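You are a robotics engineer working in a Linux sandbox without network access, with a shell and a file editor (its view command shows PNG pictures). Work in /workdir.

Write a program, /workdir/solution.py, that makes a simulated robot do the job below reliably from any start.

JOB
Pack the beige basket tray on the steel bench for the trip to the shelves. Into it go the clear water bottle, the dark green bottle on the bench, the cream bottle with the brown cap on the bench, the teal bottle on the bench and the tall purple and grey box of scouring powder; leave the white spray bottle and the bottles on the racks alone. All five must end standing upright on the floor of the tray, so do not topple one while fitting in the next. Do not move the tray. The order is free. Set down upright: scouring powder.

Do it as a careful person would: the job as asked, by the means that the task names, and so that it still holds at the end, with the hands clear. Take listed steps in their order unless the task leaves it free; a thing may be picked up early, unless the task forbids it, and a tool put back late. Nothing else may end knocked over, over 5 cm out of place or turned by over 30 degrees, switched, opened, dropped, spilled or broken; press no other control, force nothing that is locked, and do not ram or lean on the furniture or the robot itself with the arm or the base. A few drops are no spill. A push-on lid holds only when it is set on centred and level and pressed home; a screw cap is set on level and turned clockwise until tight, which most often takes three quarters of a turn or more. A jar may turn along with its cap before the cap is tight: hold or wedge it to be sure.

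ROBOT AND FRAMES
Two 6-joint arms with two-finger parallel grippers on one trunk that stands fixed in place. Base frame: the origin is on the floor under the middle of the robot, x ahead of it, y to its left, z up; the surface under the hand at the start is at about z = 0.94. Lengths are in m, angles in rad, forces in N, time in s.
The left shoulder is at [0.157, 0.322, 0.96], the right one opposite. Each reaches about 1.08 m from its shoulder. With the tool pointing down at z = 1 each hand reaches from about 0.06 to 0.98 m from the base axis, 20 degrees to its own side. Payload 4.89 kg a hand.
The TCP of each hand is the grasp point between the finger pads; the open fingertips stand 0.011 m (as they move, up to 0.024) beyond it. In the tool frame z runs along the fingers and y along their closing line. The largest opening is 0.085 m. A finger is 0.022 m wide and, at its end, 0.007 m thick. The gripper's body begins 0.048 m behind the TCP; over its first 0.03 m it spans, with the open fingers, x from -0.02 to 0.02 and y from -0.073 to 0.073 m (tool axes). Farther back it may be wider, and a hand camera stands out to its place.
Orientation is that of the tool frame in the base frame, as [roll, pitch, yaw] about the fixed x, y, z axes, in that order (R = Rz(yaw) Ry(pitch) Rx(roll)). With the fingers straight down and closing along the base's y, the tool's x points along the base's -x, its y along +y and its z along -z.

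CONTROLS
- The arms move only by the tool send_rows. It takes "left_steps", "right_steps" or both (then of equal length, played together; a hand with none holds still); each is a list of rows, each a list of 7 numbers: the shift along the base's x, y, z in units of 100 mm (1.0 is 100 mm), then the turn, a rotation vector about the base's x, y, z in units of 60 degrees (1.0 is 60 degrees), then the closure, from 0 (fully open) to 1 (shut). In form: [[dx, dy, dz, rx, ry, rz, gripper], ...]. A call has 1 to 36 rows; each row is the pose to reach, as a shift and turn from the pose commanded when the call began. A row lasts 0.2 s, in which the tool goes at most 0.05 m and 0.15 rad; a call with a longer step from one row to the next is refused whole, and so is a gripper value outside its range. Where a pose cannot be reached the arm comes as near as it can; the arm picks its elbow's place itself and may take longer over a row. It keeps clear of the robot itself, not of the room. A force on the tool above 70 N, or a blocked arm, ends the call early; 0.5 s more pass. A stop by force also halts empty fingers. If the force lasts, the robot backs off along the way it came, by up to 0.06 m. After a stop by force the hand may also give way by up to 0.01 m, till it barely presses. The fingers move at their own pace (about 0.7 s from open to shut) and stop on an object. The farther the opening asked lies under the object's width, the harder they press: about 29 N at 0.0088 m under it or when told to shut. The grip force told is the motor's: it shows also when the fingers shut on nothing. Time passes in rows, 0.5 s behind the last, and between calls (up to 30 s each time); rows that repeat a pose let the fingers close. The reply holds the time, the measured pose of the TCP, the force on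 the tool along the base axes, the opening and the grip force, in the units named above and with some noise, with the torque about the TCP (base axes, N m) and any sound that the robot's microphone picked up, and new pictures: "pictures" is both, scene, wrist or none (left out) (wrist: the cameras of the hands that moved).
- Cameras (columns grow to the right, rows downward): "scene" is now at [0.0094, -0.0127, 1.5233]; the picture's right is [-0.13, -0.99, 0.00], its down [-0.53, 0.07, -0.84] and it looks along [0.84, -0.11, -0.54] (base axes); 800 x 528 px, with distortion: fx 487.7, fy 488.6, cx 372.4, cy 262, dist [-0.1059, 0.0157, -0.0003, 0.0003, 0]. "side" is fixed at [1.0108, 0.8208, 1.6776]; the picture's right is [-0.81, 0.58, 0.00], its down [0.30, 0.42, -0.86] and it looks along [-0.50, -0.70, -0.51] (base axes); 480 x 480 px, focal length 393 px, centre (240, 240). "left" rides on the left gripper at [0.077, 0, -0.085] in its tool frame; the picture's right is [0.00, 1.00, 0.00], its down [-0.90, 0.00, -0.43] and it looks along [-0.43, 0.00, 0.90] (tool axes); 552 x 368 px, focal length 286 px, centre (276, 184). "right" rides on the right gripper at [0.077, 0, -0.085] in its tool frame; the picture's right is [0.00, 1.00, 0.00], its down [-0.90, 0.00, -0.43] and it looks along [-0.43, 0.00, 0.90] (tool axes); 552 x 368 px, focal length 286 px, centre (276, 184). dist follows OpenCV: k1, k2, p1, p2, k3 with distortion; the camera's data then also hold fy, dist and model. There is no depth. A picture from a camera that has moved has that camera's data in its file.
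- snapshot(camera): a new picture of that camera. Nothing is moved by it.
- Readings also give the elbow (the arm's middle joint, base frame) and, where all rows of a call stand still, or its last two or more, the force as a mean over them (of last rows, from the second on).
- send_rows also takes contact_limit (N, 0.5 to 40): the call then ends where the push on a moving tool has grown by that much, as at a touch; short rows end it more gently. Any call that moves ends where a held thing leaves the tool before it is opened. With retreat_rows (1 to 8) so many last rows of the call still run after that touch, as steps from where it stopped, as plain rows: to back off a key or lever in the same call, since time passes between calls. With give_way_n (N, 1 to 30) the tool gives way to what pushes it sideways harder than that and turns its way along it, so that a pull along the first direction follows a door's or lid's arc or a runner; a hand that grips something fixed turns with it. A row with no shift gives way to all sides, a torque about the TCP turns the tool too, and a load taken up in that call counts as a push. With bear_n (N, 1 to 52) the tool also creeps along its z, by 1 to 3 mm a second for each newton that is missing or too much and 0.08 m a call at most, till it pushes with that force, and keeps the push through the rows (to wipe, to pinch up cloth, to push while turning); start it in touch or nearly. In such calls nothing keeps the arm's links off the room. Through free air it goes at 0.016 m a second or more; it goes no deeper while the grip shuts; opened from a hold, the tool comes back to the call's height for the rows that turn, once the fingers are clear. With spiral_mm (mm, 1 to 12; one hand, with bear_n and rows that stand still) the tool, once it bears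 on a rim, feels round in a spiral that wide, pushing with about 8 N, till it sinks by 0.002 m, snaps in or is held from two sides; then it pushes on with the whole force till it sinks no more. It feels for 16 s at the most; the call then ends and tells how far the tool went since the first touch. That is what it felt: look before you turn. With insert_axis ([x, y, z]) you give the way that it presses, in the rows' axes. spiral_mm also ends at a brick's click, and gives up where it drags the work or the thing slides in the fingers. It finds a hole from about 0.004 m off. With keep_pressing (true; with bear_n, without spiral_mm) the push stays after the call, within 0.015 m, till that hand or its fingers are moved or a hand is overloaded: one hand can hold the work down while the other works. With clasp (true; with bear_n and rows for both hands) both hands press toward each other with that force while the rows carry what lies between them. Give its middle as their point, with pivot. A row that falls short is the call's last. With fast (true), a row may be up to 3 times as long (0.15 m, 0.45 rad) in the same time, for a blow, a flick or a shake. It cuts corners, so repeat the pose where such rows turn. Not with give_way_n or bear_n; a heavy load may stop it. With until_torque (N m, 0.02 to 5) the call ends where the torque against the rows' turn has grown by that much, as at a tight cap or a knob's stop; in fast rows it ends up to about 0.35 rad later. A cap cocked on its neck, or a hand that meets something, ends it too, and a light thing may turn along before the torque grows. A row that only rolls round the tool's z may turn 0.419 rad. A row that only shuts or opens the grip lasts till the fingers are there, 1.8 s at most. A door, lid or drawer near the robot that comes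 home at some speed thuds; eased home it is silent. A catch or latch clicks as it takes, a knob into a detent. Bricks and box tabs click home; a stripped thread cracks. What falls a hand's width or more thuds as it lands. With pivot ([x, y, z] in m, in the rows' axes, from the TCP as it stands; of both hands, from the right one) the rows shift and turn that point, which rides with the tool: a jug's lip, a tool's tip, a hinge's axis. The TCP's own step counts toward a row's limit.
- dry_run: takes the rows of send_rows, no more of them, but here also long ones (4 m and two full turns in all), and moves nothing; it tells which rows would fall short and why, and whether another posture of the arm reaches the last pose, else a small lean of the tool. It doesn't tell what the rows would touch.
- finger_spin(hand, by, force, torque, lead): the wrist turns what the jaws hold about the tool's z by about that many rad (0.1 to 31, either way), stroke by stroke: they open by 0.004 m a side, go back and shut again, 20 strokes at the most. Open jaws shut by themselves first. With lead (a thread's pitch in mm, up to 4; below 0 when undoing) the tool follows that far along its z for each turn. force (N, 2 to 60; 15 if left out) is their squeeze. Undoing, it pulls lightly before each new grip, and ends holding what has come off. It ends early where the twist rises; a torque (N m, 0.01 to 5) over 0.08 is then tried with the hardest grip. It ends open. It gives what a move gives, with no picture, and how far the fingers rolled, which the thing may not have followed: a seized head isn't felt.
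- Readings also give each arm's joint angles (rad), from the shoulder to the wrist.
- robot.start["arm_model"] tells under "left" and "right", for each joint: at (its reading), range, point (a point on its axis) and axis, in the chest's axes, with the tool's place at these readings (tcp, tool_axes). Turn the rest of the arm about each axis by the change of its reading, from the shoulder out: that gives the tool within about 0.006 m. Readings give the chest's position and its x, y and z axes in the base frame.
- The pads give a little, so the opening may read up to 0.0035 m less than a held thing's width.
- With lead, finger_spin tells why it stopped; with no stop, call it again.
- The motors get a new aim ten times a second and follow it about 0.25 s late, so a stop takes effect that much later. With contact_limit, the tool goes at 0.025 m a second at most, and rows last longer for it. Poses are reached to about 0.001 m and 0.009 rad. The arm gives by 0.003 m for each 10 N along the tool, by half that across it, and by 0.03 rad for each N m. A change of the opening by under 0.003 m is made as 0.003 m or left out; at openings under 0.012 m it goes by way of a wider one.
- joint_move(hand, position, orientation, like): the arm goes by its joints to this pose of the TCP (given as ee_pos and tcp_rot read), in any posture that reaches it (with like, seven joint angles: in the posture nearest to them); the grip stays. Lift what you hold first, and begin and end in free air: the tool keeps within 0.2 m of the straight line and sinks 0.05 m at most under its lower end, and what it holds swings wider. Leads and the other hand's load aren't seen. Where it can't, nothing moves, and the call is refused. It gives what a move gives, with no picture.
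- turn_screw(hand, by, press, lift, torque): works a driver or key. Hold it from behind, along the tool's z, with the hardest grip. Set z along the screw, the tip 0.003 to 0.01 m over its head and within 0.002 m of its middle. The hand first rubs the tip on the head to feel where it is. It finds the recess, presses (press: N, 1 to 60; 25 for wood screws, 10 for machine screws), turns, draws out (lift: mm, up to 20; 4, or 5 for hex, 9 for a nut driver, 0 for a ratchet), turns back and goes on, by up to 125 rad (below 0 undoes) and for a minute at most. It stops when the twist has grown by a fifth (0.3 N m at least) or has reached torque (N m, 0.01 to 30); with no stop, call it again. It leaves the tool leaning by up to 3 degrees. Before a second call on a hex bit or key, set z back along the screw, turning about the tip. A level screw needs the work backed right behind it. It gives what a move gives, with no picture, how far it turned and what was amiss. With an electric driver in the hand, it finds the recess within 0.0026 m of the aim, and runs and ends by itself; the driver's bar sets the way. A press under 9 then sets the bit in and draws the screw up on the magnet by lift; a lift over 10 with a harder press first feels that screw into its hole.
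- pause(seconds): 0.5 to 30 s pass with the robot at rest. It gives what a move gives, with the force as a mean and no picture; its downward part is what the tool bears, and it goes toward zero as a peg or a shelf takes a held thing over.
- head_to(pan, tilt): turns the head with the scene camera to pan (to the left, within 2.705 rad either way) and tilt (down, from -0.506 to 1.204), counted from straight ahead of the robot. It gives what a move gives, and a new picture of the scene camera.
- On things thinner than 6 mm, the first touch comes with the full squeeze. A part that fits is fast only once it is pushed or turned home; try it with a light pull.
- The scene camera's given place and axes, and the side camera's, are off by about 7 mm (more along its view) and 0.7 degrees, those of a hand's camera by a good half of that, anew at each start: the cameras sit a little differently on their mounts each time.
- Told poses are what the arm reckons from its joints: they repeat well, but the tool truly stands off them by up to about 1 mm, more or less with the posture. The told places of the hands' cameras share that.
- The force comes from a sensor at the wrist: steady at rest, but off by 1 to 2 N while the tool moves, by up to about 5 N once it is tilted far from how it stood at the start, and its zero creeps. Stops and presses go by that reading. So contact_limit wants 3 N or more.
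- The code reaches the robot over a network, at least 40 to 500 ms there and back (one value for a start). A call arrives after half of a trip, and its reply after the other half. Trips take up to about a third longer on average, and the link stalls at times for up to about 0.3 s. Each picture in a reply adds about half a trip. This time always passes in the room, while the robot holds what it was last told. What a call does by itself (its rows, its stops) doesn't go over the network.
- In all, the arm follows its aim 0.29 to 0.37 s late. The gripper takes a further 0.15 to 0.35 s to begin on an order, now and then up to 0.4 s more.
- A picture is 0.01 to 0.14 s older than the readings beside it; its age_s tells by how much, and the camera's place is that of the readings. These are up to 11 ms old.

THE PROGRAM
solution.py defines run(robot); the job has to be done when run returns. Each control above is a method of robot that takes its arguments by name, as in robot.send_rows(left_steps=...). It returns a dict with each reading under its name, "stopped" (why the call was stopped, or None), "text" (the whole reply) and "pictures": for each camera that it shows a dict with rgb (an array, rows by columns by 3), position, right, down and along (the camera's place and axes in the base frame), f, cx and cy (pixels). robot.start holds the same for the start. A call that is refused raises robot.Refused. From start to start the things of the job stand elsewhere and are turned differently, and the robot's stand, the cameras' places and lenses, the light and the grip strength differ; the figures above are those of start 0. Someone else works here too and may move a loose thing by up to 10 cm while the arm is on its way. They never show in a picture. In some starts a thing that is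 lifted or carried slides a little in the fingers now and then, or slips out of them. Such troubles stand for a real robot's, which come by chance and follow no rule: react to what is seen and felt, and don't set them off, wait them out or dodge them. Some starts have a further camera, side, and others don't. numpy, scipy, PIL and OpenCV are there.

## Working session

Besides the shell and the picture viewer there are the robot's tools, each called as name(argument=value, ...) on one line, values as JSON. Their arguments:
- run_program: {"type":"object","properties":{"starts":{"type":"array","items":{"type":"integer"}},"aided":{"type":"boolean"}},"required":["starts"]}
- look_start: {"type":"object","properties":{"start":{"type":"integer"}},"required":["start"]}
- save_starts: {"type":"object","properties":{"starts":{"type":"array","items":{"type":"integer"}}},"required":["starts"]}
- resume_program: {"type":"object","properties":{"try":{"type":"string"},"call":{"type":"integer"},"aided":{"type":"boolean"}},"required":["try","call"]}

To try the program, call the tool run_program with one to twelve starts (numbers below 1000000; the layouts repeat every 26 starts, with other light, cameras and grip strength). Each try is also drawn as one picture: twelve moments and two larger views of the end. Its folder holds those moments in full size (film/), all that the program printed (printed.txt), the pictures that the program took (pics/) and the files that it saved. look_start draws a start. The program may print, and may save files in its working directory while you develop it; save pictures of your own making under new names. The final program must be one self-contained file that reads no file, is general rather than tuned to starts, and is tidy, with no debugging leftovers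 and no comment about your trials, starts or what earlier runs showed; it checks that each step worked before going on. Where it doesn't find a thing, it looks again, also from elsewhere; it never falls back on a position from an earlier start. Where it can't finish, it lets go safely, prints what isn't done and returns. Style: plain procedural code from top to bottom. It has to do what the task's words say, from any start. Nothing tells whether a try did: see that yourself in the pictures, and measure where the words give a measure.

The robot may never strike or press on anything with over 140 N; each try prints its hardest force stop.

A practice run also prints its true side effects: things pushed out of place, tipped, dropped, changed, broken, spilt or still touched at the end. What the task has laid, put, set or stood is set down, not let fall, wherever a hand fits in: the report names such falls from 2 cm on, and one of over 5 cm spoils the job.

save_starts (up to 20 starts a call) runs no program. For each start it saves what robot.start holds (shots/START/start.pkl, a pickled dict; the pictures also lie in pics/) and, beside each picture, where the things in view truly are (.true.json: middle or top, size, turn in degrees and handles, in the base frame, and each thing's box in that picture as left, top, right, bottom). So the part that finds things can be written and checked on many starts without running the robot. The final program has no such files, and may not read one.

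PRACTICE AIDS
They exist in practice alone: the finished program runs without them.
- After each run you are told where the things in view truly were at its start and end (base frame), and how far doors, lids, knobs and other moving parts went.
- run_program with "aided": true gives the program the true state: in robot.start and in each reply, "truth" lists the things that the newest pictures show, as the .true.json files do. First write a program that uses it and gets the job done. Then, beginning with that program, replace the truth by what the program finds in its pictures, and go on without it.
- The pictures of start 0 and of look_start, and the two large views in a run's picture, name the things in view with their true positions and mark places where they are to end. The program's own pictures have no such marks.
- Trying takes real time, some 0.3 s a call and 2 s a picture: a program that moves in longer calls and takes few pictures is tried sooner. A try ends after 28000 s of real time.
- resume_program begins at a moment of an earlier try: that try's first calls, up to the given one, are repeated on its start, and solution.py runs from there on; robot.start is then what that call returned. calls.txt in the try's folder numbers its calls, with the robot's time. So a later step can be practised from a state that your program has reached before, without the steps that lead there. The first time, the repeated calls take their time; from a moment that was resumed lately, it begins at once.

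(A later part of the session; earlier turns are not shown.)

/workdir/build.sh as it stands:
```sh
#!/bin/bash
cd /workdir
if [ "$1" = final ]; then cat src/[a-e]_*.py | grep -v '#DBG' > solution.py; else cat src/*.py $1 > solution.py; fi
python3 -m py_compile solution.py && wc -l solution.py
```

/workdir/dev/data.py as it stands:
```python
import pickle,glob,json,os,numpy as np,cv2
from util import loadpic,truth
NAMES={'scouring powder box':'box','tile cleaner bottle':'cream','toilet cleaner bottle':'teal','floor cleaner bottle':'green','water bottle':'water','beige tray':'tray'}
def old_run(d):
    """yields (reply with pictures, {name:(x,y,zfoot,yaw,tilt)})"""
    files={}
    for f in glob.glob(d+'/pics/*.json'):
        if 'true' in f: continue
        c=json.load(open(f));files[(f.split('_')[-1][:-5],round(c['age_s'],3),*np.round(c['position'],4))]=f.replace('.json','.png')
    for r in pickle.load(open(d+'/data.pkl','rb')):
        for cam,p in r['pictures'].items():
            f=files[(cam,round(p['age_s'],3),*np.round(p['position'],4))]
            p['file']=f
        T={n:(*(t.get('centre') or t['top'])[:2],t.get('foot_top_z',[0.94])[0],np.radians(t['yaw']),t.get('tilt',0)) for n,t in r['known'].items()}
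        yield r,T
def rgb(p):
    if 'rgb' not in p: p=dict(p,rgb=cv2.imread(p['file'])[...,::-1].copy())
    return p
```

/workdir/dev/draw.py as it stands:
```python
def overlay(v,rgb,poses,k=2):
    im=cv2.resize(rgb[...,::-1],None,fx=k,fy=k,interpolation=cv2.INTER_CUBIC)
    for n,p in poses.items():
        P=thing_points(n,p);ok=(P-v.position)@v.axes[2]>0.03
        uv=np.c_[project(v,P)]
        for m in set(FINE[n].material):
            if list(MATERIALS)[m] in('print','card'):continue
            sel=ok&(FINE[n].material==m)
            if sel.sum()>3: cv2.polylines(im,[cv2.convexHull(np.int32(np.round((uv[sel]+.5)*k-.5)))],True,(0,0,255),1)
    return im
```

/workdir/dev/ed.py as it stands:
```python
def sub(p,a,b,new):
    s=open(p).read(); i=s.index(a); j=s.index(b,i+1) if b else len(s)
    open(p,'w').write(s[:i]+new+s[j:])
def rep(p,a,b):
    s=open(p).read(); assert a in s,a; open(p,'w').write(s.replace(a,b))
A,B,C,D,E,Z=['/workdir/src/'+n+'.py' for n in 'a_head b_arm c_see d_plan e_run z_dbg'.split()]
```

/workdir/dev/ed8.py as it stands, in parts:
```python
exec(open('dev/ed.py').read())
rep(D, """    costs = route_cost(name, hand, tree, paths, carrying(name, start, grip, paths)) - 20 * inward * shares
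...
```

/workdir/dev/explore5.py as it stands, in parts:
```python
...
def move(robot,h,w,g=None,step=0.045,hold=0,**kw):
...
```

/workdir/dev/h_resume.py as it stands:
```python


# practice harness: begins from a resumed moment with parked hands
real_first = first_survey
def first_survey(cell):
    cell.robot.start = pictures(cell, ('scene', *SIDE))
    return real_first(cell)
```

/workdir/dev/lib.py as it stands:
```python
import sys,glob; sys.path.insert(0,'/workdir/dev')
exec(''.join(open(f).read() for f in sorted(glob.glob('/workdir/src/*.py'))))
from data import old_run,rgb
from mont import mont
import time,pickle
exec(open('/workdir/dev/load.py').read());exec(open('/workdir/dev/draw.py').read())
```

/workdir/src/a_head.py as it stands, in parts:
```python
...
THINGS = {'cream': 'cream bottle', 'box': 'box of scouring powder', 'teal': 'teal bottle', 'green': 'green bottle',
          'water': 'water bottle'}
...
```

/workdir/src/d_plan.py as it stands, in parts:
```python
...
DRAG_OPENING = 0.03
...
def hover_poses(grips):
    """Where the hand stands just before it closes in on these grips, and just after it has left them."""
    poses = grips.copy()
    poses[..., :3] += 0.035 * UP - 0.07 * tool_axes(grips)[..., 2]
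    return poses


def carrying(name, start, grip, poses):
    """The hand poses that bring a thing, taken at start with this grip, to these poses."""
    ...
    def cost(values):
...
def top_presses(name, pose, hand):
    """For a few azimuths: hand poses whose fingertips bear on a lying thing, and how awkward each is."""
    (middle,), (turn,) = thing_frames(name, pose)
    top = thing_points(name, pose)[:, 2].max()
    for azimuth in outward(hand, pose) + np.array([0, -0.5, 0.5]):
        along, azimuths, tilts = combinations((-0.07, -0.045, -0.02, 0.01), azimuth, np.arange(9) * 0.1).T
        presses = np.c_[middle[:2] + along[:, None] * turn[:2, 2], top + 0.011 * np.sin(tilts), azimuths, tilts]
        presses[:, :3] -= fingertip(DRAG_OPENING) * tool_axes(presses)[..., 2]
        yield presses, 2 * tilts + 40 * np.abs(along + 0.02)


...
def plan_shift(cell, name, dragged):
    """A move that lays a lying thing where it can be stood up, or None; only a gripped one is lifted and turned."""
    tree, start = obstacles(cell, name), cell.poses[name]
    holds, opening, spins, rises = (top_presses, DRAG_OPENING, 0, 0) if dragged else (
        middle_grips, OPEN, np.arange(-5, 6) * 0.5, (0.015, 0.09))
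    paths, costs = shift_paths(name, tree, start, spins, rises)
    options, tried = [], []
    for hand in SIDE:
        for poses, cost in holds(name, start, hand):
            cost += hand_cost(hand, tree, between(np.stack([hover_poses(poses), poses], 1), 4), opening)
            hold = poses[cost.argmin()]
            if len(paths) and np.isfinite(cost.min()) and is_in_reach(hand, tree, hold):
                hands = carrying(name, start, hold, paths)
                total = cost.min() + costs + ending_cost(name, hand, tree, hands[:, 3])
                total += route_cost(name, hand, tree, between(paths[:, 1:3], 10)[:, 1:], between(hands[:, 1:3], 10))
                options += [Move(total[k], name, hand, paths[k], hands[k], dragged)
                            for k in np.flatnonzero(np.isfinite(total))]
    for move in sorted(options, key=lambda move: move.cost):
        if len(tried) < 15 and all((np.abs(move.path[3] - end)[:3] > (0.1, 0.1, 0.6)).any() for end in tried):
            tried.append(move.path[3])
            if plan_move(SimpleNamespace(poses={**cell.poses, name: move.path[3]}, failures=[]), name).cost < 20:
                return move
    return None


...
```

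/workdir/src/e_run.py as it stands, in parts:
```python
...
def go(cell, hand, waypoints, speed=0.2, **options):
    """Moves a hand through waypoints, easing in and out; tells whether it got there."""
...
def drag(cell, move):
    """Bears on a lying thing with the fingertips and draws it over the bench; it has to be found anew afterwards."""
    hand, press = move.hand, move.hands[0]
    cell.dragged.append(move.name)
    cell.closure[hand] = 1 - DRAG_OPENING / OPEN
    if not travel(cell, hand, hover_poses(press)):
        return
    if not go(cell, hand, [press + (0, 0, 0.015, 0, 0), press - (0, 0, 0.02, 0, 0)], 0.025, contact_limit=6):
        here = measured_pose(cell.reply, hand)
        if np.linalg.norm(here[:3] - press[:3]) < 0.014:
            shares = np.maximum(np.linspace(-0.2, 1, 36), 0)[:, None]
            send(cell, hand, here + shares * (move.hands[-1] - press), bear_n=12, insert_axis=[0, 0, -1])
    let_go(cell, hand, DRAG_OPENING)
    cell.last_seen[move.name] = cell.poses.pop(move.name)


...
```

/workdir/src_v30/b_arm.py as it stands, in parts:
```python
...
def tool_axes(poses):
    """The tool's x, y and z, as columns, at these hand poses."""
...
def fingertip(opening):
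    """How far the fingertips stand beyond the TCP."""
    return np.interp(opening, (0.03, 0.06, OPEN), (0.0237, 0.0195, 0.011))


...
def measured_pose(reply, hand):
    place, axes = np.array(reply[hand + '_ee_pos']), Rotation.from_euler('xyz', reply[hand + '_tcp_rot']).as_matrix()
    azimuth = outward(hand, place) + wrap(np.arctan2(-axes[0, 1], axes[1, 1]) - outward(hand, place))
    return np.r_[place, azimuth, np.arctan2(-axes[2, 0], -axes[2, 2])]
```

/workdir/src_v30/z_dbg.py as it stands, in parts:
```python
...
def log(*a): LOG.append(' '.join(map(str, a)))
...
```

run_program(starts=[1,2,8,11,13,228], aided=true)

```text
start 1: the program ran to its end; ended at 262 s after 103 calls; force stops 0; side effects: none; picture: runs/035_start1/film.png
truly, at the start (base frame, m): scouring powder box middle [0.74, 0.391, 1.04], turned -65.0 degrees; beige tray top [0.541, -0.099, 0.943], turned -49.0 degrees; tile cleaner bottle middle [0.933, 0.081, 1.051], turned 82.0 degrees; toilet cleaner bottle middle [0.915, -0.434, 1.051], turned -109.0 degrees; floor cleaner bottle middle [0.498, -0.427, 1.051], turned -135.0 degrees; water bottle middle [0.47, 0.336, 1.046], turned -127.0 degrees; bottle cap middle [0.498, -0.427, 1.156], turned -135.0 degrees; lid middle [0.47, 0.336, 1.15], turned -127.0 degrees; basket tray middle [0.541, -0.099, 0.978], turned -49.0 degrees
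truly, at the end (base frame, m): scouring powder box middle [0.547, -0.021, 1.043], turned -50.0 degrees; beige tray top [0.541, -0.099, 0.943], turned -49.0 degrees; tile cleaner bottle middle [0.654, -0.11, 1.054], turned 135.0 degrees; toilet cleaner bottle middle [0.583, -0.196, 1.054], turned -128.0 degrees; floor cleaner bottle middle [0.498, -0.427, 1.051], turned -135.0 degrees; water bottle middle [0.47, 0.336, 1.046], turned -127.0 degrees; bottle cap middle [0.498, -0.427, 1.156], turned -135.0 degrees; lid middle [0.47, 0.336, 1.15], turned -127.0 degrees; bottle cap middle [0.583, -0.196, 1.159], turned -128.0 degrees
truly, parts that move: price checker switch turns from 8 (shut) to -8 (open) degrees: 8 at the start, 8 to 8 on the way, 8 at the end; print key slides from 0 (shut) to 3 (open) mm: -0 at the start, -0 to -0 on the way, -0 at the end; top drawer unit drawer slides from 0 (shut) to 465 (open) mm: 0 at the start, 0 to 0 on the way, 0 at the end; second drawer unit drawer slides from 0 (shut) to 465 (open) mm: 0 at the start, 0 to 0 on the way, 0 at the end; kitchen scale tare button slides from 0 (shut) to 2 (open) mm: -0 at the start, -0 to -0 on the way, -0 at the end; printer switch turns from 8 (shut) to -8 (open) degrees: 8 at the start, 8 to 8 on the way, 8 at the end; printer lid turns from 0 (shut) to 100 (open) degrees: -0 at the start, -0 to -0 on the way, -0 at the end
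The cream bottle slipped out of the fingers.
The cream bottle has fallen over and has to be stood up.
Not standing in the tray: green bottle, water bottle
cpu 59s moves 5 slips 0 FOUND:cream

start 2: the program ran to its end; ended at 346 s after 128 calls; force stops 0; side effects: spare tile cleaner tipped; picture: runs/035_start2/film.png
truly, at the start (base frame, m): scouring powder box middle [0.831, 0.303, 1.04], turned -114.0 degrees; beige tray top [0.601, 0.0, 0.943], turned -107.0 degrees; tile cleaner bottle middle [0.876, -0.159, 1.051], turned 26.0 degrees; toilet cleaner bottle middle [0.793, -0.357, 1.051], turned -100.0 degrees; floor cleaner bottle middle [0.591, -0.279, 1.051], turned 102.0 degrees; water bottle middle [0.565, 0.36, 1.046], turned -129.0 degrees; bottle cap middle [0.591, -0.279, 1.156], turned 102.0 degrees; lid middle [0.565, 0.36, 1.15], turned -129.0 degrees; bottle cap middle [0.793, -0.357, 1.156], turned -100.0 degrees; basket tray middle [0.601, 0.0, 0.978], turned -107.0 degrees
truly, at the end (base frame, m): scouring powder box middle [0.687, 0.07, 1.043], turned -112.0 degrees; beige tray top [0.601, 0.0, 0.943], turned -107.0 degrees; tile cleaner bottle middle [0.94, -0.288, 0.966], turned 26.0 degrees; toilet cleaner bottle middle [0.624, -0.116, 1.054], turned -34.0 degrees; floor cleaner bottle middle [0.505, -0.067, 1.054], turned 98.0 degrees; water bottle middle [0.566, 0.11, 1.049], turned -129.0 degrees
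truly, parts that move: print key slides from 0 (shut) to 3 (open) mm: -0 at the start, -0 to -0 on the way, -0 at the end; printer switch turns from 8 (shut) to -8 (open) degrees: 8 at the start, 8 to 8 on the way, 8 at the end; price checker switch turns from 8 (shut) to -8 (open) degrees: 8 at the start, 8 to 8 on the way, 8 at the end; printer lid turns from 0 (shut) to 100 (open) degrees: -0 at the start, -0 to -0 on the way, -0 at the end; kitchen scale tare button slides from 0 (shut) to 2 (open) mm: -0 at the start, -0 to -0 on the way, -0 at the end; top drawer unit drawer slides from 0 (shut) to 465 (open) mm: 0 at the start, 0 to 0 on the way, 0 at the end
The cream bottle slipped out of the fingers.
The cream bottle has fallen over and has to be stood up.
The cream bottle has fallen over and has to be stood up.
The cream bottle has fallen over and has to be stood up.
Not standing in the tray: cream bottle
cpu 78s moves 8 slips 0 FOUND:cream FOUND:cream FOUND:cream FOUND:cream

start 8: the program ran to its end; ended at 476 s after 179 calls; force stops 0; side effects: none; picture: runs/035_start8/film.png
truly, at the start (base frame, m): scouring powder box middle [0.531, 0.333, 1.04], turned -9.0 degrees; beige tray top [0.525, -0.022, 0.943], turned 4.0 degrees; tile cleaner bottle middle [0.884, 0.012, 1.051], turned 137.0 degrees; toilet cleaner bottle middle [0.689, -0.464, 1.051], turned -7.0 degrees; floor cleaner bottle middle [0.444, -0.37, 1.051], turned -57.0 degrees; water bottle middle [0.546, 0.217, 1.046], turned -12.0 degrees; lid middle [0.546, 0.217, 1.15], turned -12.0 degrees; bottle cap middle [0.444, -0.37, 1.156], turned -57.0 degrees; basket tray middle [0.525, -0.022, 0.978], turned 4.0 degrees
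truly, at the end (base frame, m): scouring powder box middle [0.437, 0.029, 1.043], turned 1.0 degrees; beige tray top [0.525, -0.022, 0.943], turned 4.0 degrees; tile cleaner bottle middle [0.634, -0.062, 1.054], turned -89.0 degrees; toilet cleaner bottle middle [0.528, -0.078, 1.054], turned -64.0 degrees; floor cleaner bottle middle [0.444, -0.37, 1.051], turned -57.0 degrees; water bottle middle [0.546, 0.217, 1.046], turned -12.0 degrees; bottle cap middle [0.444, -0.37, 1.156], turned -57.0 degrees; lid middle [0.546, 0.217, 1.15], turned -12.0 degrees
truly, parts that move: price checker switch turns from 8 (shut) to -8 (open) degrees: 8 at the start, 8 to 8 on the way, 8 at the end; print key slides from 0 (shut) to 3 (open) mm: -0 at the start, -0 to -0 on the way, -0 at the end; printer switch turns from 8 (shut) to -8 (open) degrees: 8 at the start, 8 to 8 on the way, 8 at the end; kitchen scale tare button slides from 0 (shut) to 2 (open) mm: -0 at the start, -0 to -0 on the way, -0 at the end; top drawer unit drawer slides from 0 (shut) to 465 (open) mm: 0 at the start, 0 to 0 on the way, 0 at the end; second drawer unit drawer slides from 0 (shut) to 465 (open) mm: 0 at the start, 0 to 0 on the way, 0 at the end
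The cream bottle slipped out of the fingers.
The cream bottle has fallen over and has to be stood up.
The cream bottle has fallen over and has to be stood up.
The cream bottle has fallen over and has to be stood up.
The cream bottle has fallen over and has to be stood up.
The cream bottle has fallen over and has to be stood up.
The cream bottle has fallen over and has to be stood up.
The cream bottle has fallen over and has to be stood up.
Not standing in the tray: green bottle, water bottle
cpu 123s moves 11 slips 0 FOUND:cream FOUND:cream MOVED:cream FOUND:cream LOST:cream LOST:cream MOVED:cream

start 11: the program ran to its end; ended at 161 s after 67 calls; force stops 0; side effects: none; picture: runs/035_start11/film.png
truly, at the start (base frame, m): scouring powder box middle [0.574, 0.395, 1.04], turned -30.0 degrees; beige tray top [0.65, -0.05, 0.943], turned -90.0 degrees; tile cleaner bottle middle [0.956, 0.058, 1.051], turned -106.0 degrees; toilet cleaner bottle middle [0.842, -0.426, 1.051], turned -79.0 degrees; floor cleaner bottle middle [0.488, -0.306, 1.051], turned 139.0 degrees; water bottle middle [0.553, 0.21, 1.046], turned 43.0 degrees; lid middle [0.553, 0.21, 1.15], turned 43.0 degrees; bottle cap middle [0.488, -0.306, 1.156], turned 139.0 degrees; basket tray middle [0.65, -0.05, 0.978], turned -90.0 degrees
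truly, at the end (base frame, m): scouring powder box middle [0.597, 0.005, 1.043], turned -25.0 degrees; beige tray top [0.65, -0.05, 0.943], turned -90.0 degrees; tile cleaner bottle middle [0.704, -0.061, 1.054], turned -171.0 degrees; toilet cleaner bottle middle [0.699, -0.158, 1.054], turned -1.0 degrees; floor cleaner bottle middle [0.488, -0.306, 1.051], turned 139.0 degrees; water bottle middle [0.553, 0.21, 1.046], turned 43.0 degrees; bottle cap middle [0.488, -0.306, 1.156], turned 139.0 degrees; lid middle [0.553, 0.21, 1.15], turned 43.0 degrees
truly, parts that move: price checker switch turns from 8 (shut) to -8 (open) degrees: 8 at the start, 8 to 8 on the way, 8 at the end; print key slides from 0 (shut) to 3 (open) mm: -0 at the start, -0 to -0 on the way, -0 at the end; printer switch turns from 8 (shut) to -8 (open) degrees: 8 at the start, 8 to 8 on the way, 8 at the end; top drawer unit drawer slides from 0 (shut) to 465 (open) mm: 0 at the start, 0 to 0 on the way, 0 at the end
Not standing in the tray: green bottle, water bottle
cpu 33s moves 3 slips 0

start 13: the program ran to its end; ended at 385 s after 128 calls; force stops 0; side effects: spare toilet cleaner tipped; picture: runs/035_start13/film.png
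truly, at the start (base frame, m): scouring powder box middle [0.694, 0.266, 1.04], turned -13.0 degrees; beige tray top [0.506, -0.008, 0.943], turned -175.0 degrees; tile cleaner bottle middle [0.884, 0.106, 1.051], turned -129.0 degrees; toilet cleaner bottle middle [0.861, -0.31, 1.051], turned -12.0 degrees; floor cleaner bottle middle [0.479, -0.273, 1.051], turned -68.0 degrees; water bottle middle [0.501, 0.248, 1.046], turned -91.0 degrees; bottle cap middle [0.479, -0.273, 1.156], turned -68.0 degrees; lid middle [0.501, 0.248, 1.15], turned -91.0 degrees; basket tray middle [0.506, -0.008, 0.978], turned -175.0 degrees; bottle cap middle [0.861, -0.31, 1.156], turned -12.0 degrees
truly, at the end (base frame, m): scouring powder box middle [0.524, 0.047, 1.043], turned -18.0 degrees; beige tray top [0.506, -0.008, 0.943], turned -175.0 degrees; tile cleaner bottle middle [0.611, -0.021, 1.054], turned -85.0 degrees; toilet cleaner bottle middle [0.893, -0.162, 0.964], turned -13.0 degrees; floor cleaner bottle middle [0.405, -0.079, 1.054], turned -86.0 degrees; water bottle middle [0.404, 0.051, 1.049], turned -91.0 degrees
truly, parts that move: price checker switch turns from 8 (shut) to -8 (open) degrees: 8 at the start, 8 to 8 on the way, 8 at the end; print key slides from 0 (shut) to 3 (open) mm: -0 at the start, -0 to -0 on the way, -0 at the end; printer switch turns from 8 (shut) to -8 (open) degrees: 8 at the start, 8 to 8 on the way, 8 at the end; top drawer unit drawer slides from 0 (shut) to 465 (open) mm: 0 at the start, 0 to 0 on the way, 0 at the end; printer lid turns from 0 (shut) to 100 (open) degrees: -0 at the start, -0 to -0 on the way, -0 at the end
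The teal bottle slipped out of the fingers.
The teal bottle has fallen over and has to be stood up.
The teal bottle has fallen over and has to be stood up.
The teal bottle has fallen over and has to be stood up.
Not standing in the tray: teal bottle
cpu 76s moves 8 slips 0 FOUND:teal FOUND:teal FOUND:teal FOUND:teal

start 228: the program ran to its end; ended at 279 s after 111 calls; force stops 0; side effects: none; picture: runs/035_start228/film.png
truly, at the start (base frame, m): scouring powder box middle [0.577, 0.327, 1.04], turned 57.0 degrees; beige tray top [0.586, 0.055, 0.943], turned 5.0 degrees; tile cleaner bottle middle [0.916, -0.056, 1.051], turned 52.0 degrees; toilet cleaner bottle middle [0.767, -0.271, 1.051], turned -53.0 degrees; floor cleaner bottle middle [0.46, -0.513, 1.051], turned -35.0 degrees; water bottle middle [0.442, 0.38, 1.046], turned -168.0 degrees; lid middle [0.442, 0.38, 1.15], turned -168.0 degrees; basket tray middle [0.586, 0.055, 0.978], turned 5.0 degrees; bottle cap middle [0.46, -0.513, 1.156], turned -35.0 degrees; bottle cap middle [0.767, -0.271, 1.156], turned -53.0 degrees
truly, at the end (base frame, m): scouring powder box middle [0.615, 0.117, 1.043], turned 72.0 degrees; beige tray top [0.586, 0.055, 0.943], turned 5.0 degrees; tile cleaner bottle middle [0.697, 0.018, 1.054], turned 95.0 degrees; toilet cleaner bottle middle [0.59, -0.002, 1.054], turned -59.0 degrees; floor cleaner bottle middle [0.46, -0.513, 1.051], turned -35.0 degrees; water bottle middle [0.442, 0.38, 1.046], turned -168.0 degrees; bottle cap middle [0.46, -0.513, 1.156], turned -35.0 degrees; lid middle [0.442, 0.38, 1.15], turned -168.0 degrees
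truly, parts that move: price checker switch turns from 8 (shut) to -8 (open) degrees: 8 at the start, 8 to 8 on the way, 8 at the end; print key slides from 0 (shut) to 3 (open) mm: -0 at the start, -0 to -0 on the way, -0 at the end; printer switch turns from 8 (shut) to -8 (open) degrees: 8 at the start, 8 to 8 on the way, 8 at the end; printer lid turns from 0 (shut) to 100 (open) degrees: -0 at the start, -0 to -0 on the way, -0 at the end; top drawer unit drawer slides from 0 (shut) to 465 (open) mm: 0 at the start, 0 to 0 on the way, 0 at the end
The teal bottle slipped out of the fingers.
The teal bottle has fallen over and has to be stood up.
The teal bottle has fallen over and has to be stood up.
Not standing in the tray: green bottle, water bottle
cpu 65s moves 6 slips 0 FOUND:teal LOST:teal MOVED:teal FOUND:teal MOVED:teal
```

```bash
cd /workdir; for s in 2 13; do echo == $s; grep -v "shown\|locate\|look\|   err" runs/035_start$s/log.txt | awk '/FOUND/{p=1} /MOVE (box|green|water)/{p=0} p' | cut -c1-210 | head -16; done; for s in 8 228; do echo == $s; grep -v "shown\|locate\|look" runs/035_start$s/log.txt | grep "^MOVE\|FOUND\|MOVED\|LOST\|STOP\|at grip\|handled\|n=36" | cut -c1-170 | head -42; done
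```

```text
== 2
   FOUND cream [ 0.937 -0.286  6.711  1.593  5.164  0.   ]
   FOUND cream [ 0.935 -0.288  6.705  1.636  5.215  0.   ]
MOVE cream right c8.3 [ 0.92  -0.275  1.029  0.649  0.3  ] [ 0.795 -0.288  6.705  1.636  5.215  0.   ] 0.3
    t=199.7 right n=19 [ 0.904 -0.288  1.131] [0 0 1 8 0] w=0.0295 F=[0.7, -1.4, 1.8] 
    t=205.9 right n=27 [ 0.92  -0.275  1.015] [ 0  0  6  2 -4] w=0.0295 F=[0.9, -1.0, 2.5] STOP stopped in row 27 (right hand): the force on the tool changed by as much as
    t=214.0 right n=36 [ 0.78  -0.276  0.968] [  0  -1 -47  -4  11] w=0.0295 F=[0.8, -1.3, 1.8] 
    t=215.7 right n=0 [ 0.78  -0.276  0.968]  w=0.0295 F=[1.1, -1.2, 2.1] 
    t=218.8 right n=11 [ 0.763 -0.288  1.061] [ 0  1 -9  0 -8] w=0.0295 F=[1.2, -1.0, 1.6] 
    t=223.6 right n=19 [ 0.4  -0.5   1.42] [ 0  0  0 -5  2] w=0.0853 F=[1.1, -1.2, 1.6] 
   FOUND cream [ 0.935 -0.288  6.712  1.646  5.215  0.   ]
MOVE cream right c8.0 [ 0.92  -0.275  1.03   0.65   0.3  ] [ 0.795 -0.288  6.712  1.646  5.215  0.   ] 0.3
    t=236.2 right n=19 [ 0.903 -0.286  1.132] [-1  1  0  4 -1] w=0.0295 F=[0.8, -1.3, 2.0] 
    t=242.6 right n=27 [ 0.92  -0.275  1.016] [ 0  0  6 -4 -1] w=0.0295 F=[0.9, -1.5, 2.6] STOP stopped in row 27 (right hand): the force on the tool changed by as much as
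    t=244.2 right n=0 [ 0.92  -0.275  1.016]  w=0.0295 F=[0.9, -1.4, 2.2] 
    t=247.3 right n=11 [ 0.904 -0.287  1.118] [ 0  0  0  0 -1] w=0.0295 F=[0.7, -1.1, 1.4] 
    t=252.1 right n=19 [ 0.4  -0.5   1.42] [0 0 0 3 2] w=0.0848 F=[0.9, -0.9, 1.6] 
== 13
   FOUND teal [ 0.888 -0.163  2.851  1.601  1.318  0.   ]
MOVE teal right c5.6 [ 0.879 -0.184  1.018  0.3    0.2  ] [ 0.748 -0.163  2.851  1.601  1.318  0.   ] 0.2
    t=180.0 right n=19 [ 0.866 -0.188  1.122] [ 0  0  0  0 -3] w=0.0296 F=[0.2, -0.5, 0.5] 
    t=185.9 right n=27 [ 0.878 -0.184  1.016] [ 0  0 18  1  1] w=0.0296 F=[-0.1, -0.2, 1.9] STOP stopped in row 25 (right hand): the force on the tool changed by as much as
    t=194.2 right n=36 [ 0.741 -0.184  0.965] [  3   1 -51  -1  12] w=0.0303 F=[6.9, -0.2, 11.5] 
    t=196.0 right n=0 [ 0.741 -0.184  0.965]  w=0.0303 F=[6.9, 0.1, 11.9] 
    t=199.2 right n=11 [ 0.725 -0.188  1.061] [ -2   0  -7   2 -14] w=0.0299 F=[0.0, -0.5, -0.2] 
    t=204.1 right n=19 [ 0.399 -0.5    1.42 ] [-1  0  0 -4  2] w=0.0853 F=[0.6, -1.1, 0.2] 
   FOUND teal [ 0.888 -0.163  2.85   1.605  1.313  0.   ]
MOVE teal right c5.6 [ 0.879 -0.184  1.018  0.3    0.2  ] [ 0.748 -0.163  2.85   1.605  1.313  0.   ] 0.2
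    t=216.1 right n=19 [ 0.866 -0.188  1.122] [0 0 0 1 3] w=0.0296 F=[0.0, -0.1, 1.1] 
    t=222.3 right n=28 [ 0.879 -0.185  1.015] [ 0 -1 18  0  1] w=0.0296 F=[-0.7, 0.1, 1.2] STOP stopped in row 26 (right hand): the force on the tool changed by as much as
    t=230.5 right n=36 [ 0.742 -0.184  0.965] [  3   1 -51  -1  12] w=0.0299 F=[7.4, 0.2, 11.8] 
    t=232.3 right n=0 [ 0.742 -0.184  0.965]  w=0.0299 F=[6.7, 0.2, 12.0] 
    t=235.5 right n=11 [ 0.724 -0.189  1.061] [ -3   0  -7  -1 -13] w=0.0296 F=[0.4, -0.2, 0.0] 
    t=240.5 right n=19 [ 0.4  -0.5   1.42] [ 0  0  0 -2 -1] w=0.0853 F=[0.4, -0.1, 0.2] 
== 8
MOVE cream right c2.4 [0.879 0.007 1.163 0.481 0.8  ] [ 0.634 -0.062  1.709  0.     0.     0.003] 0.8
  at grip [ 0 0.76998556 ]
  handled cream False
   FOUND cream [0.824 0.003 4.711 1.59  3.146 0.   ]
MOVE cream left c6.2 [ 0.837  0.006  1.021 -0.5    0.3  ] [0.894 0.143 4.711 1.59  3.146 0.   ] 0.3
    t=124.0 left n=27 [0.838 0.007 1.014] [ 0  0 13 -1  4] w=0.0296 F=[0.6, 0.6, 2.1] STOP stopped in row 26 (left hand): the force on the tool changed by as much as 
    t=131.9 left n=36 [0.907 0.144 1.014] [-1 -2  0 -1  3] w=0.0304 F=[-0.6, -5.4, 11.3] 
   FOUND cream [0.896 0.129 3.626 1.595 2.063 0.   ]
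MOVE cream left c8.5 [ 0.845  0.224  0.974 -1.078  0.24 ] [0.729 0.187 2.726 0.    1.163 0.   ] -0.46
  at grip [ 0 0.87625813 ]
    t=174.2 left n=5 [0.711 0.219 1.166] [ 0  0 10  0  0] w=0.032 F=[-0.3, -0.1, -4.8] STOP stopped in row 4 (left hand): the force on the tool changed by as much as w
  handled cream True
   MOVED cream [0.651 0.283 3.685 1.574 2.161 0.   ]
MOVE cream left c5.4 [ 0.676  0.246  1.018 -0.727  0.   ] [0.721 0.283 3.685 1.574 2.161 0.   ] 0.0
    t=204.6 left n=27 [0.676 0.247 1.016] [ 0  1 17  1  0] w=0.0304 F=[-1.3, 0.3, 1.2] STOP stopped in row 25 (left hand): the force on the tool changed by as much as 
    t=212.5 left n=36 [0.745 0.246 1.015] [-1  0  0 -2  4] w=0.0308 F=[-6.1, 0.6, 11.4] 
   FOUND cream [0.703 0.268 3.947 1.581 2.38  0.   ]
MOVE cream left c16.1 [0.629 0.338 0.974 2.38  0.48 ] [0.824 0.236 2.597 0.    1.03  0.   ] 0.71
   LOST cream
MOVE cream left c20.1 [0.629 0.338 0.974 2.38  0.48 ] [0.824 0.236 2.597 0.    1.03  0.   ] 0.71
  at grip [ 0 -0.16710916 ]
MOVE cream left c21.6 [0.632 0.336 0.977 2.376 0.48 ] [0.784 0.189 2.634 0.    1.026 0.   ] 0.69
   LOST cream
MOVE cream left c25.3 [ 0.632  0.336  0.977 -0.766 -0.48 ] [0.839 0.304 2.634 0.    1.026 0.   ] -0.69
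  at grip [ 0 0.85937065 ]
    t=331.8 left n=6 [0.834 0.298 1.169] [-1 -1 16  3  2] w=0.032 F=[-2.0, 0.6, -0.9] STOP stopped in row 3 (left hand): the force on the tool changed by as much as w
  handled cream True
   MOVED cream [0.827 0.286 2.721 0.    0.    0.   ]
MOVE cream left c4.9 [0.824 0.285 1.165 0.328 0.4  ] [ 0.634 -0.062  1.594  0.     0.     0.003] 0.4
  at grip [ 0 0.92515445 ]
    t=379.6 left n=25 [ 0.632 -0.06   1.168] [ 0 -1 10  1  1] w=0.032 F=[0.8, 0.3, -4.1] STOP stopped in row 24 (left hand): the force on the tool changed by as much as 
  handled cream True
MOVE box left c1.9 [ 0.532  0.331  1.107 -0.164  0.   ] [0.436 0.029 0.018 0.    0.    0.003] 0.0
  at grip [ 0 0.9480189 ]
    t=425.2 left n=29 [0.437 0.029 1.113] [ 0  0 13  0  2] w=0.0748 F=[-0.5, 0.0, -5.3] STOP stopped in row 27 (left hand): the force on the tool changed by as much as 
  handled box True
MOVE teal right c1.8 [ 0.687 -0.467  1.165  0.427  0.2  ] [ 0.528 -0.076 -1.16   0.     0.     0.003] 0.2
  at grip [ 0 0.9588988 ]
    t=467.0 right n=25 [ 0.527 -0.075  1.168] [ 1  0 10 -1 -5] w=0.0316 F=[0.7, 0.0, -5.4] STOP stopped in row 24 (right hand): the force on the tool changed by as much a
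  handled teal True
== 228
MOVE cream right c2.5 [ 0.91  -0.056  1.163  0.404  0.8  ] [0.697 0.02  1.677 0.    0.    0.003] 0.8
  at grip [ 0 0.7897304 ]
    t=58.9 right n=25 [0.694 0.014 1.167] [ 0  0 11  0  3] w=0.0317 F=[0.3, 3.5, -0.5] STOP stopped in row 24 (right hand): the force on the tool changed by as much as
  handled cream True
MOVE box left c1.3 [ 0.578  0.326  1.107 -0.579  0.   ] [0.615 0.115 1.253 0.    0.    0.003] 0.0
  at grip [ 0 0.8191717 ]
    t=104.2 left n=28 [0.616 0.115 1.112] [ 0  0 13  0 -4] w=0.0749 F=[0.8, 1.0, -5.1] STOP stopped in row 27 (left hand): the force on the tool changed by as much as 
  handled box True
MOVE teal right c1.2 [ 0.766 -0.269  1.165  0.211  0.3  ] [0.588 0.    2.166 0.    0.    0.003] 0.3
  at grip [ 0 0.9679537 ]
  handled teal False
   FOUND teal [ 0.826 -0.301  7.391  1.604  5.823  0.   ]
MOVE teal right c4.6 [ 0.919 -0.347  0.971 -0.46   0.24 ] [ 0.728 -0.252  7.841  0.     6.273  0.   ] 0.94
   LOST teal
   MOVED teal [ 0.826 -0.301  1.107  1.604 -0.461  0.   ]
   FOUND teal [ 0.826 -0.301  7.383  1.604  5.824  0.   ]
MOVE teal right c7.7 [ 0.919 -0.347  0.971  2.682 -0.24 ] [ 0.728 -0.252  7.383  0.     5.824  0.   ] -0.94
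  at grip [ 0 0.90726596 ]
    t=214.8 right n=5 [ 0.721 -0.249  1.164] [ 0  1 13  1  2] w=0.0323 F=[1.4, -3.5, 1.1] STOP stopped in row 3 (right hand): the force on the tool changed by as much as 
  handled teal True
   MOVED teal [ 0.713 -0.243  1.067  0.     0.     0.   ]
MOVE teal right c2.5 [ 0.71  -0.244  1.165  0.264  0.3  ] [0.59  0.001 2.119 0.    0.    0.003] 0.3
  at grip [ 0 0.9706919 ]
    t=268.0 right n=25 [ 0.59  -0.002  1.169] [ 0  0 11 -2 -1] w=0.032 F=[-0.5, 0.6, -5.0] STOP stopped in row 24 (right hand): the force on the tool changed by as much a
  handled teal True
```

```bash
cd /workdir; python3 - <<'E'
exec(open('dev/ed.py').read())
rep(D,'''        presses = np.c_[middle[:2] + along[:, None] * turn[:2, 2], top + 0.011 * np.sin(tilts), azimuths, tilts]
        presses[:, :3] -= fingertip(DRAG_OPENING) * tool_axes(presses)[..., 2]
''','''        presses = np.c_[middle[:2] + along[:, None] * turn[:2, 2], top + 0 * tilts, azimuths, tilts]
        presses[:, :3] -= tool_axes(presses) @ (0.011, 0, fingertip(DRAG_OPENING))
''')
rep(D,'''                hands = carrying(name, start, hold, paths)
                total = cost.min()''','''                hands = carrying(name, start, hold, paths)
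                if dragged:  # the fingertips bear just behind the crest, so that they hook it
                    ways = paths[:, 3:, :2] - start[:2]
                    hands[..., :2] -= 0.012 * ways / np.maximum(np.linalg.norm(ways, axis=2, keepdims=True), 0.01)
                total = cost.min()''')
sub(E,"    if not go(cell, hand, [press + (0, 0, 0.015","    cell.last_seen[move.name] = cell.poses.pop",'''    if not go(cell, hand, [press + (0, 0, 0.015, 0, 0), press - (0, 0, 0.03, 0, 0)], 0.025, contact_limit=6):
        bearing = measured_pose(cell.reply, hand) - (0, 0, 0.006, 0, 0)
        if bearing[2] < press[2] + 0.006:
            go(cell, hand, [bearing, bearing + move.hands[-1] - press], 0.06)
    go(cell, hand, [hover_poses(measured_pose(cell.reply, hand))], 0.06)
''')
E
python3 - <<'E'
exec(open('/workdir/dev/lib.py').read())
p=np.r_[0,0,0,0,0.5];print(tool_axes(p)@(0.011,0,0.0237),tool_axes(p)@(-0.011,0,0.0237))
E
cat dev/h_resume.py > dev/h_tmp.py; cat >> dev/h_tmp.py <<'E'
real_next = next_move
def next_move(cell):
    if all(cell.poses[n][3] == 0 for n in THINGS): return None
    return real_next(cell)
E
./build.sh dev/h_tmp.py; grep -n "t=1[5-9][0-9].*0.4  -0.5" runs/035_start2/log.txt runs/035_start13/log.txt | cut -c1-110; awk '$2>150 && $2<200' runs/035_start2/calls.txt | tr '\n' ';'; echo; awk '$2>150 && $2<182' runs/035_start13/calls.txt | tr '\n' ';'; echo; awk '$2>50 && $2<120' runs/035_start8/calls.txt | tr '\n' ';'
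```

```text
[ 0.00170898  0.         -0.02607239] [ 0.02101579  0.         -0.01552503]
1398 solution.py
runs/035_start2/log.txt:90:    t=153.4 right n=14 [ 0.4  -0.5   1.42] [-1  0  0 -1 -2] w=0.0853 F=[0.9, -1.1, 
runs/035_start2/log.txt:99:    t=187.9 right n=19 [ 0.4  -0.5   1.42] [ 0  0  0 -6  4] w=0.0853 F=[1.3, -0.8, 
runs/035_start13/log.txt:74:    t=166.9 right n=16 [ 0.4  -0.5   1.42] [-1  0  0  2  5] w=0.0853 F=[0.5, 0.1, 
59 153.4 s send_rows;60 153.6 s snapshot;61 153.9 s snapshot;62 154.3 s snapshot;63 164.3 s send_rows;64 170.2 s send_rows;65 178.3 s send_rows;66 180.0 s send_rows;67 183.1 s send_rows;68 187.9 s send_rows;69 188.1 s snapshot;70 188.5 s snapshot;71 188.8 s snapshot;72 199.7 s send_rows;
51 150.1 s send_rows;52 150.5 s snapshot;53 153.4 s send_rows;54 155.5 s send_rows;55 157.9 s send_rows;56 160.1 s send_rows;57 162.5 s send_rows;58 166.9 s send_rows;59 167.3 s snapshot;60 168.0 s snapshot;61 168.7 s snapshot;62 180.0 s send_rows;
18 51.8 s send_rows;19 54.4 s send_rows;20 58.9 s send_rows;21 59.0 s snapshot;22 59.1 s snapshot;23 59.2 s snapshot;24 63.7 s head_to;25 63.8 s snapshot;26 65.1 s head_to;27 68.5 s send_rows;28 68.6 s snapshot;29 72.0 s send_rows;30 77.3 s head_to;31 77.4 s snapshot;32 78.8 s head_to;33 82.1 s send_rows;34 82.2 s snapshot;35 85.6 s send_rows;36 91.5 s head_to;37 91.7 s snapshot;38 93.1 s head_to;39 95.8 s send_rows;40 95.8 s snapshot;41 98.5 s send_rows;42 118.2 s send_rows;
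```

resume_program(try="035_start2", call=59, aided=true)

```text
start 2: the program ran to its end; ended at 450 s after 122 calls; force stops 0; side effects: none; picture: runs/036_start2/film.png
truly, at the start (base frame, m): scouring powder box middle [0.831, 0.303, 1.04], turned -114.0 degrees; beige tray top [0.601, 0.0, 0.943], turned -107.0 degrees; tile cleaner bottle middle [0.876, -0.159, 1.051], turned 26.0 degrees; toilet cleaner bottle middle [0.793, -0.357, 1.051], turned -100.0 degrees; floor cleaner bottle middle [0.591, -0.279, 1.051], turned 102.0 degrees; water bottle middle [0.565, 0.36, 1.046], turned -129.0 degrees; bottle cap middle [0.591, -0.279, 1.156], turned 102.0 degrees; lid middle [0.565, 0.36, 1.15], turned -129.0 degrees; bottle cap middle [0.793, -0.357, 1.156], turned -100.0 degrees; basket tray middle [0.601, 0.0, 0.978], turned -107.0 degrees
truly, at the end (base frame, m): scouring powder box middle [0.682, 0.072, 1.043], turned -112.0 degrees; beige tray top [0.601, 0.0, 0.943], turned -107.0 degrees; tile cleaner bottle middle [0.839, -0.368, 1.051], turned 47.0 degrees; toilet cleaner bottle middle [0.611, -0.109, 1.054], turned -44.0 degrees; floor cleaner bottle middle [0.502, -0.068, 1.054], turned 100.0 degrees; water bottle middle [0.565, 0.36, 1.046], turned -129.0 degrees; lid middle [0.565, 0.36, 1.15], turned -129.0 degrees
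truly, parts that move: print key slides from 0 (shut) to 3 (open) mm: -0 at the start, -0 to -0 on the way, -0 at the end; printer switch turns from 8 (shut) to -8 (open) degrees: 8 at the start, 8 to 8 on the way, 8 at the end; price checker switch turns from 8 (shut) to -8 (open) degrees: 8 at the start, 8 to 8 on the way, 8 at the end; printer lid turns from 0 (shut) to 100 (open) degrees: -0 at the start, -0 to -0 on the way, -0 at the end; top drawer unit drawer slides from 0 (shut) to 465 (open) mm: 0 at the start, 0 to 0 on the way, 0 at the end
The cream bottle has fallen over and has to be stood up.
The box of scouring powder slipped out of the fingers.
The cream bottle has fallen over and has to be stood up.
The cream bottle has fallen over and has to be stood up.
Not standing in the tray: cream bottle, water bottle
cpu 69s moves 7 slips 1 FOUND:cream FOUND:cream FOUND:box MOVED:cream
```

resume_program(try="035_start13", call=58, aided=true)

```text
start 13: the program ran to its end; ended at 296 s after 43 calls; force stops 0; side effects: none; picture: runs/037_start13/film.png
truly, at the start (base frame, m): scouring powder box middle [0.694, 0.266, 1.04], turned -13.0 degrees; beige tray top [0.506, -0.008, 0.943], turned -175.0 degrees; tile cleaner bottle middle [0.884, 0.106, 1.051], turned -129.0 degrees; toilet cleaner bottle middle [0.861, -0.31, 1.051], turned -12.0 degrees; floor cleaner bottle middle [0.479, -0.273, 1.051], turned -68.0 degrees; water bottle middle [0.501, 0.248, 1.046], turned -91.0 degrees; bottle cap middle [0.479, -0.273, 1.156], turned -68.0 degrees; lid middle [0.501, 0.248, 1.15], turned -91.0 degrees; basket tray middle [0.506, -0.008, 0.978], turned -175.0 degrees; bottle cap middle [0.861, -0.31, 1.156], turned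 -12.0 degrees
truly, at the end (base frame, m): scouring powder box middle [0.524, 0.047, 1.043], turned -18.0 degrees; beige tray top [0.506, -0.008, 0.943], turned -175.0 degrees; tile cleaner bottle middle [0.611, -0.022, 1.054], turned -85.0 degrees; toilet cleaner bottle middle [0.717, -0.271, 1.051], turned -56.0 degrees; floor cleaner bottle middle [0.479, -0.273, 1.051], turned -68.0 degrees; water bottle middle [0.501, 0.248, 1.046], turned -91.0 degrees; bottle cap middle [0.479, -0.273, 1.156], turned -68.0 degrees; lid middle [0.501, 0.248, 1.15], turned -91.0 degrees
truly, parts that move: price checker switch turns from 8 (shut) to -8 (open) degrees: 8 at the start, 8 to 8 on the way, 8 at the end; print key slides from 0 (shut) to 3 (open) mm: -0 at the start, -0 to -0 on the way, -0 at the end; top drawer unit drawer slides from 0 (shut) to 465 (open) mm: 0 at the start, 0 to 0 on the way, 0 at the end; printer lid turns from 0 (shut) to 100 (open) degrees: -0 at the start, -0 to -0 on the way, -0 at the end; printer switch turns from 8 (shut) to -8 (open) degrees: 8 at the start, 8 to 8 on the way, 8 at the end
The teal bottle has fallen over and has to be stood up.
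The teal bottle has fallen over and has to be stood up.
The teal bottle has fallen over and has to be stood up.
Not standing in the tray: teal bottle, green bottle, water bottle
cpu 36s moves 3 slips 0 FOUND:teal FOUND:teal MOVED:teal MOVED:teal
```

```bash
cd /workdir; cat > dev/brief.sh <<'E'
for d in "$@"; do echo == $d; grep -v "shown\|locate\|look\|   err" $d/log.txt | awk '/^MOVE/{n=0; d=($0 !~ / 0\. +[-0-9. ]+ 0\.(003)? *\] /)} {n++} /^MOVE|FOUND|MOVED|LOST|handled/ || (d && n>2 && n<5)' | cut -c1-150; done
E
bash dev/brief.sh runs/036* runs/037*
```

```text
== runs/036_start2
   FOUND cream [ 0.935 -0.29   6.76   1.684  5.245  0.   ]
MOVE cream right c6.1 [ 0.941 -0.272  1.035  0.148  0.3  ] [ 0.865 -0.29   6.76   1.684  5.245  0.   ] 0.3
    t=188.9 right n=29 [ 0.941 -0.272  1.016] [ 0  0 11  3  3] w=0.03 F=[-0.1, -1.6, 3.0] STOP stopped in row 29 (right hand): the force on the tool c
    t=191.7 right n=9 [ 0.872 -0.271  1.015] [ 1  1  5  0 11] w=0.0307 F=[5.8, -0.9, 10.7] 
   FOUND cream [ 0.865 -0.296  6.715  1.714  5.261  0.   ]
MOVE box left c1.3 [ 0.686  0.073  1.107 -0.346  0.   ] [0.686 0.073 1.193 0.    0.    0.003] 0.0
  handled box False
   FOUND box [0.683 0.071 1.212 0.    0.    0.   ]
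MOVE box left c1.0 [ 0.683  0.071  1.107 -0.359  0.   ] [0.683 0.071 1.189 0.    0.    0.003] 0.0
  handled box True
MOVE teal right c0.7 [ 0.627 -0.116  1.165  0.492  0.3  ] [ 0.614 -0.109  2.385  0.     0.     0.003] 0.3
  handled teal True
MOVE green right c2.2 [ 0.591 -0.279  1.165  0.26   0.3  ] [ 0.503 -0.066  1.744  0.     0.     0.003] 0.3
  handled green True
MOVE cream right c7.7 [ 0.919 -0.383  0.968 -1.022  0.24 ] [ 0.808 -0.202  7.615  0.     6.161  0.   ] 1.05
   MOVED cream [ 0.868 -0.293  6.744  1.661  5.213  0.   ]
MOVE cream right c9.8 [ 0.917 -0.383  0.97   2.071 -0.36 ] [ 0.82  -0.331  7.194  0.     5.663  0.   ] -1.12
  handled cream True
== runs/037_start13
   FOUND teal [ 0.893 -0.16   2.873  1.631  1.273  0.   ]
MOVE teal right c6.0 [ 0.902 -0.178  1.021  0.303  0.3  ] [ 0.753 -0.16   2.873  1.631  1.273  0.   ] 0.3
    t=206.6 right n=29 [ 0.903 -0.178  1.015] [ 1  0 24 -2  5] w=0.0299 F=[0.5, -0.3, 1.9] STOP stopped in row 26 (right hand): the force on the tool 
    t=210.7 right n=15 [ 0.764 -0.178  1.015] [1 0 6 3 9] w=0.0303 F=[5.7, -0.4, 11.4] 
   FOUND teal [ 0.759 -0.16   2.816  1.632  1.162  0.   ]
MOVE teal right c6.2 [ 0.8   -0.064  0.97   1.162  0.12 ] [ 0.715 -0.261  2.366  0.     0.712  0.   ] 0.85
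   MOVED teal [ 0.753 -0.17   2.396  1.467  1.212  0.   ]
   MOVED teal [ 0.759 -0.161  2.815  1.631  1.164  0.   ]
MOVE teal right c8.7 [ 0.801 -0.064  0.97  -1.977 -0.12 ] [ 0.716 -0.262  2.365  0.     0.714  0.   ] -0.85
  handled teal True
```

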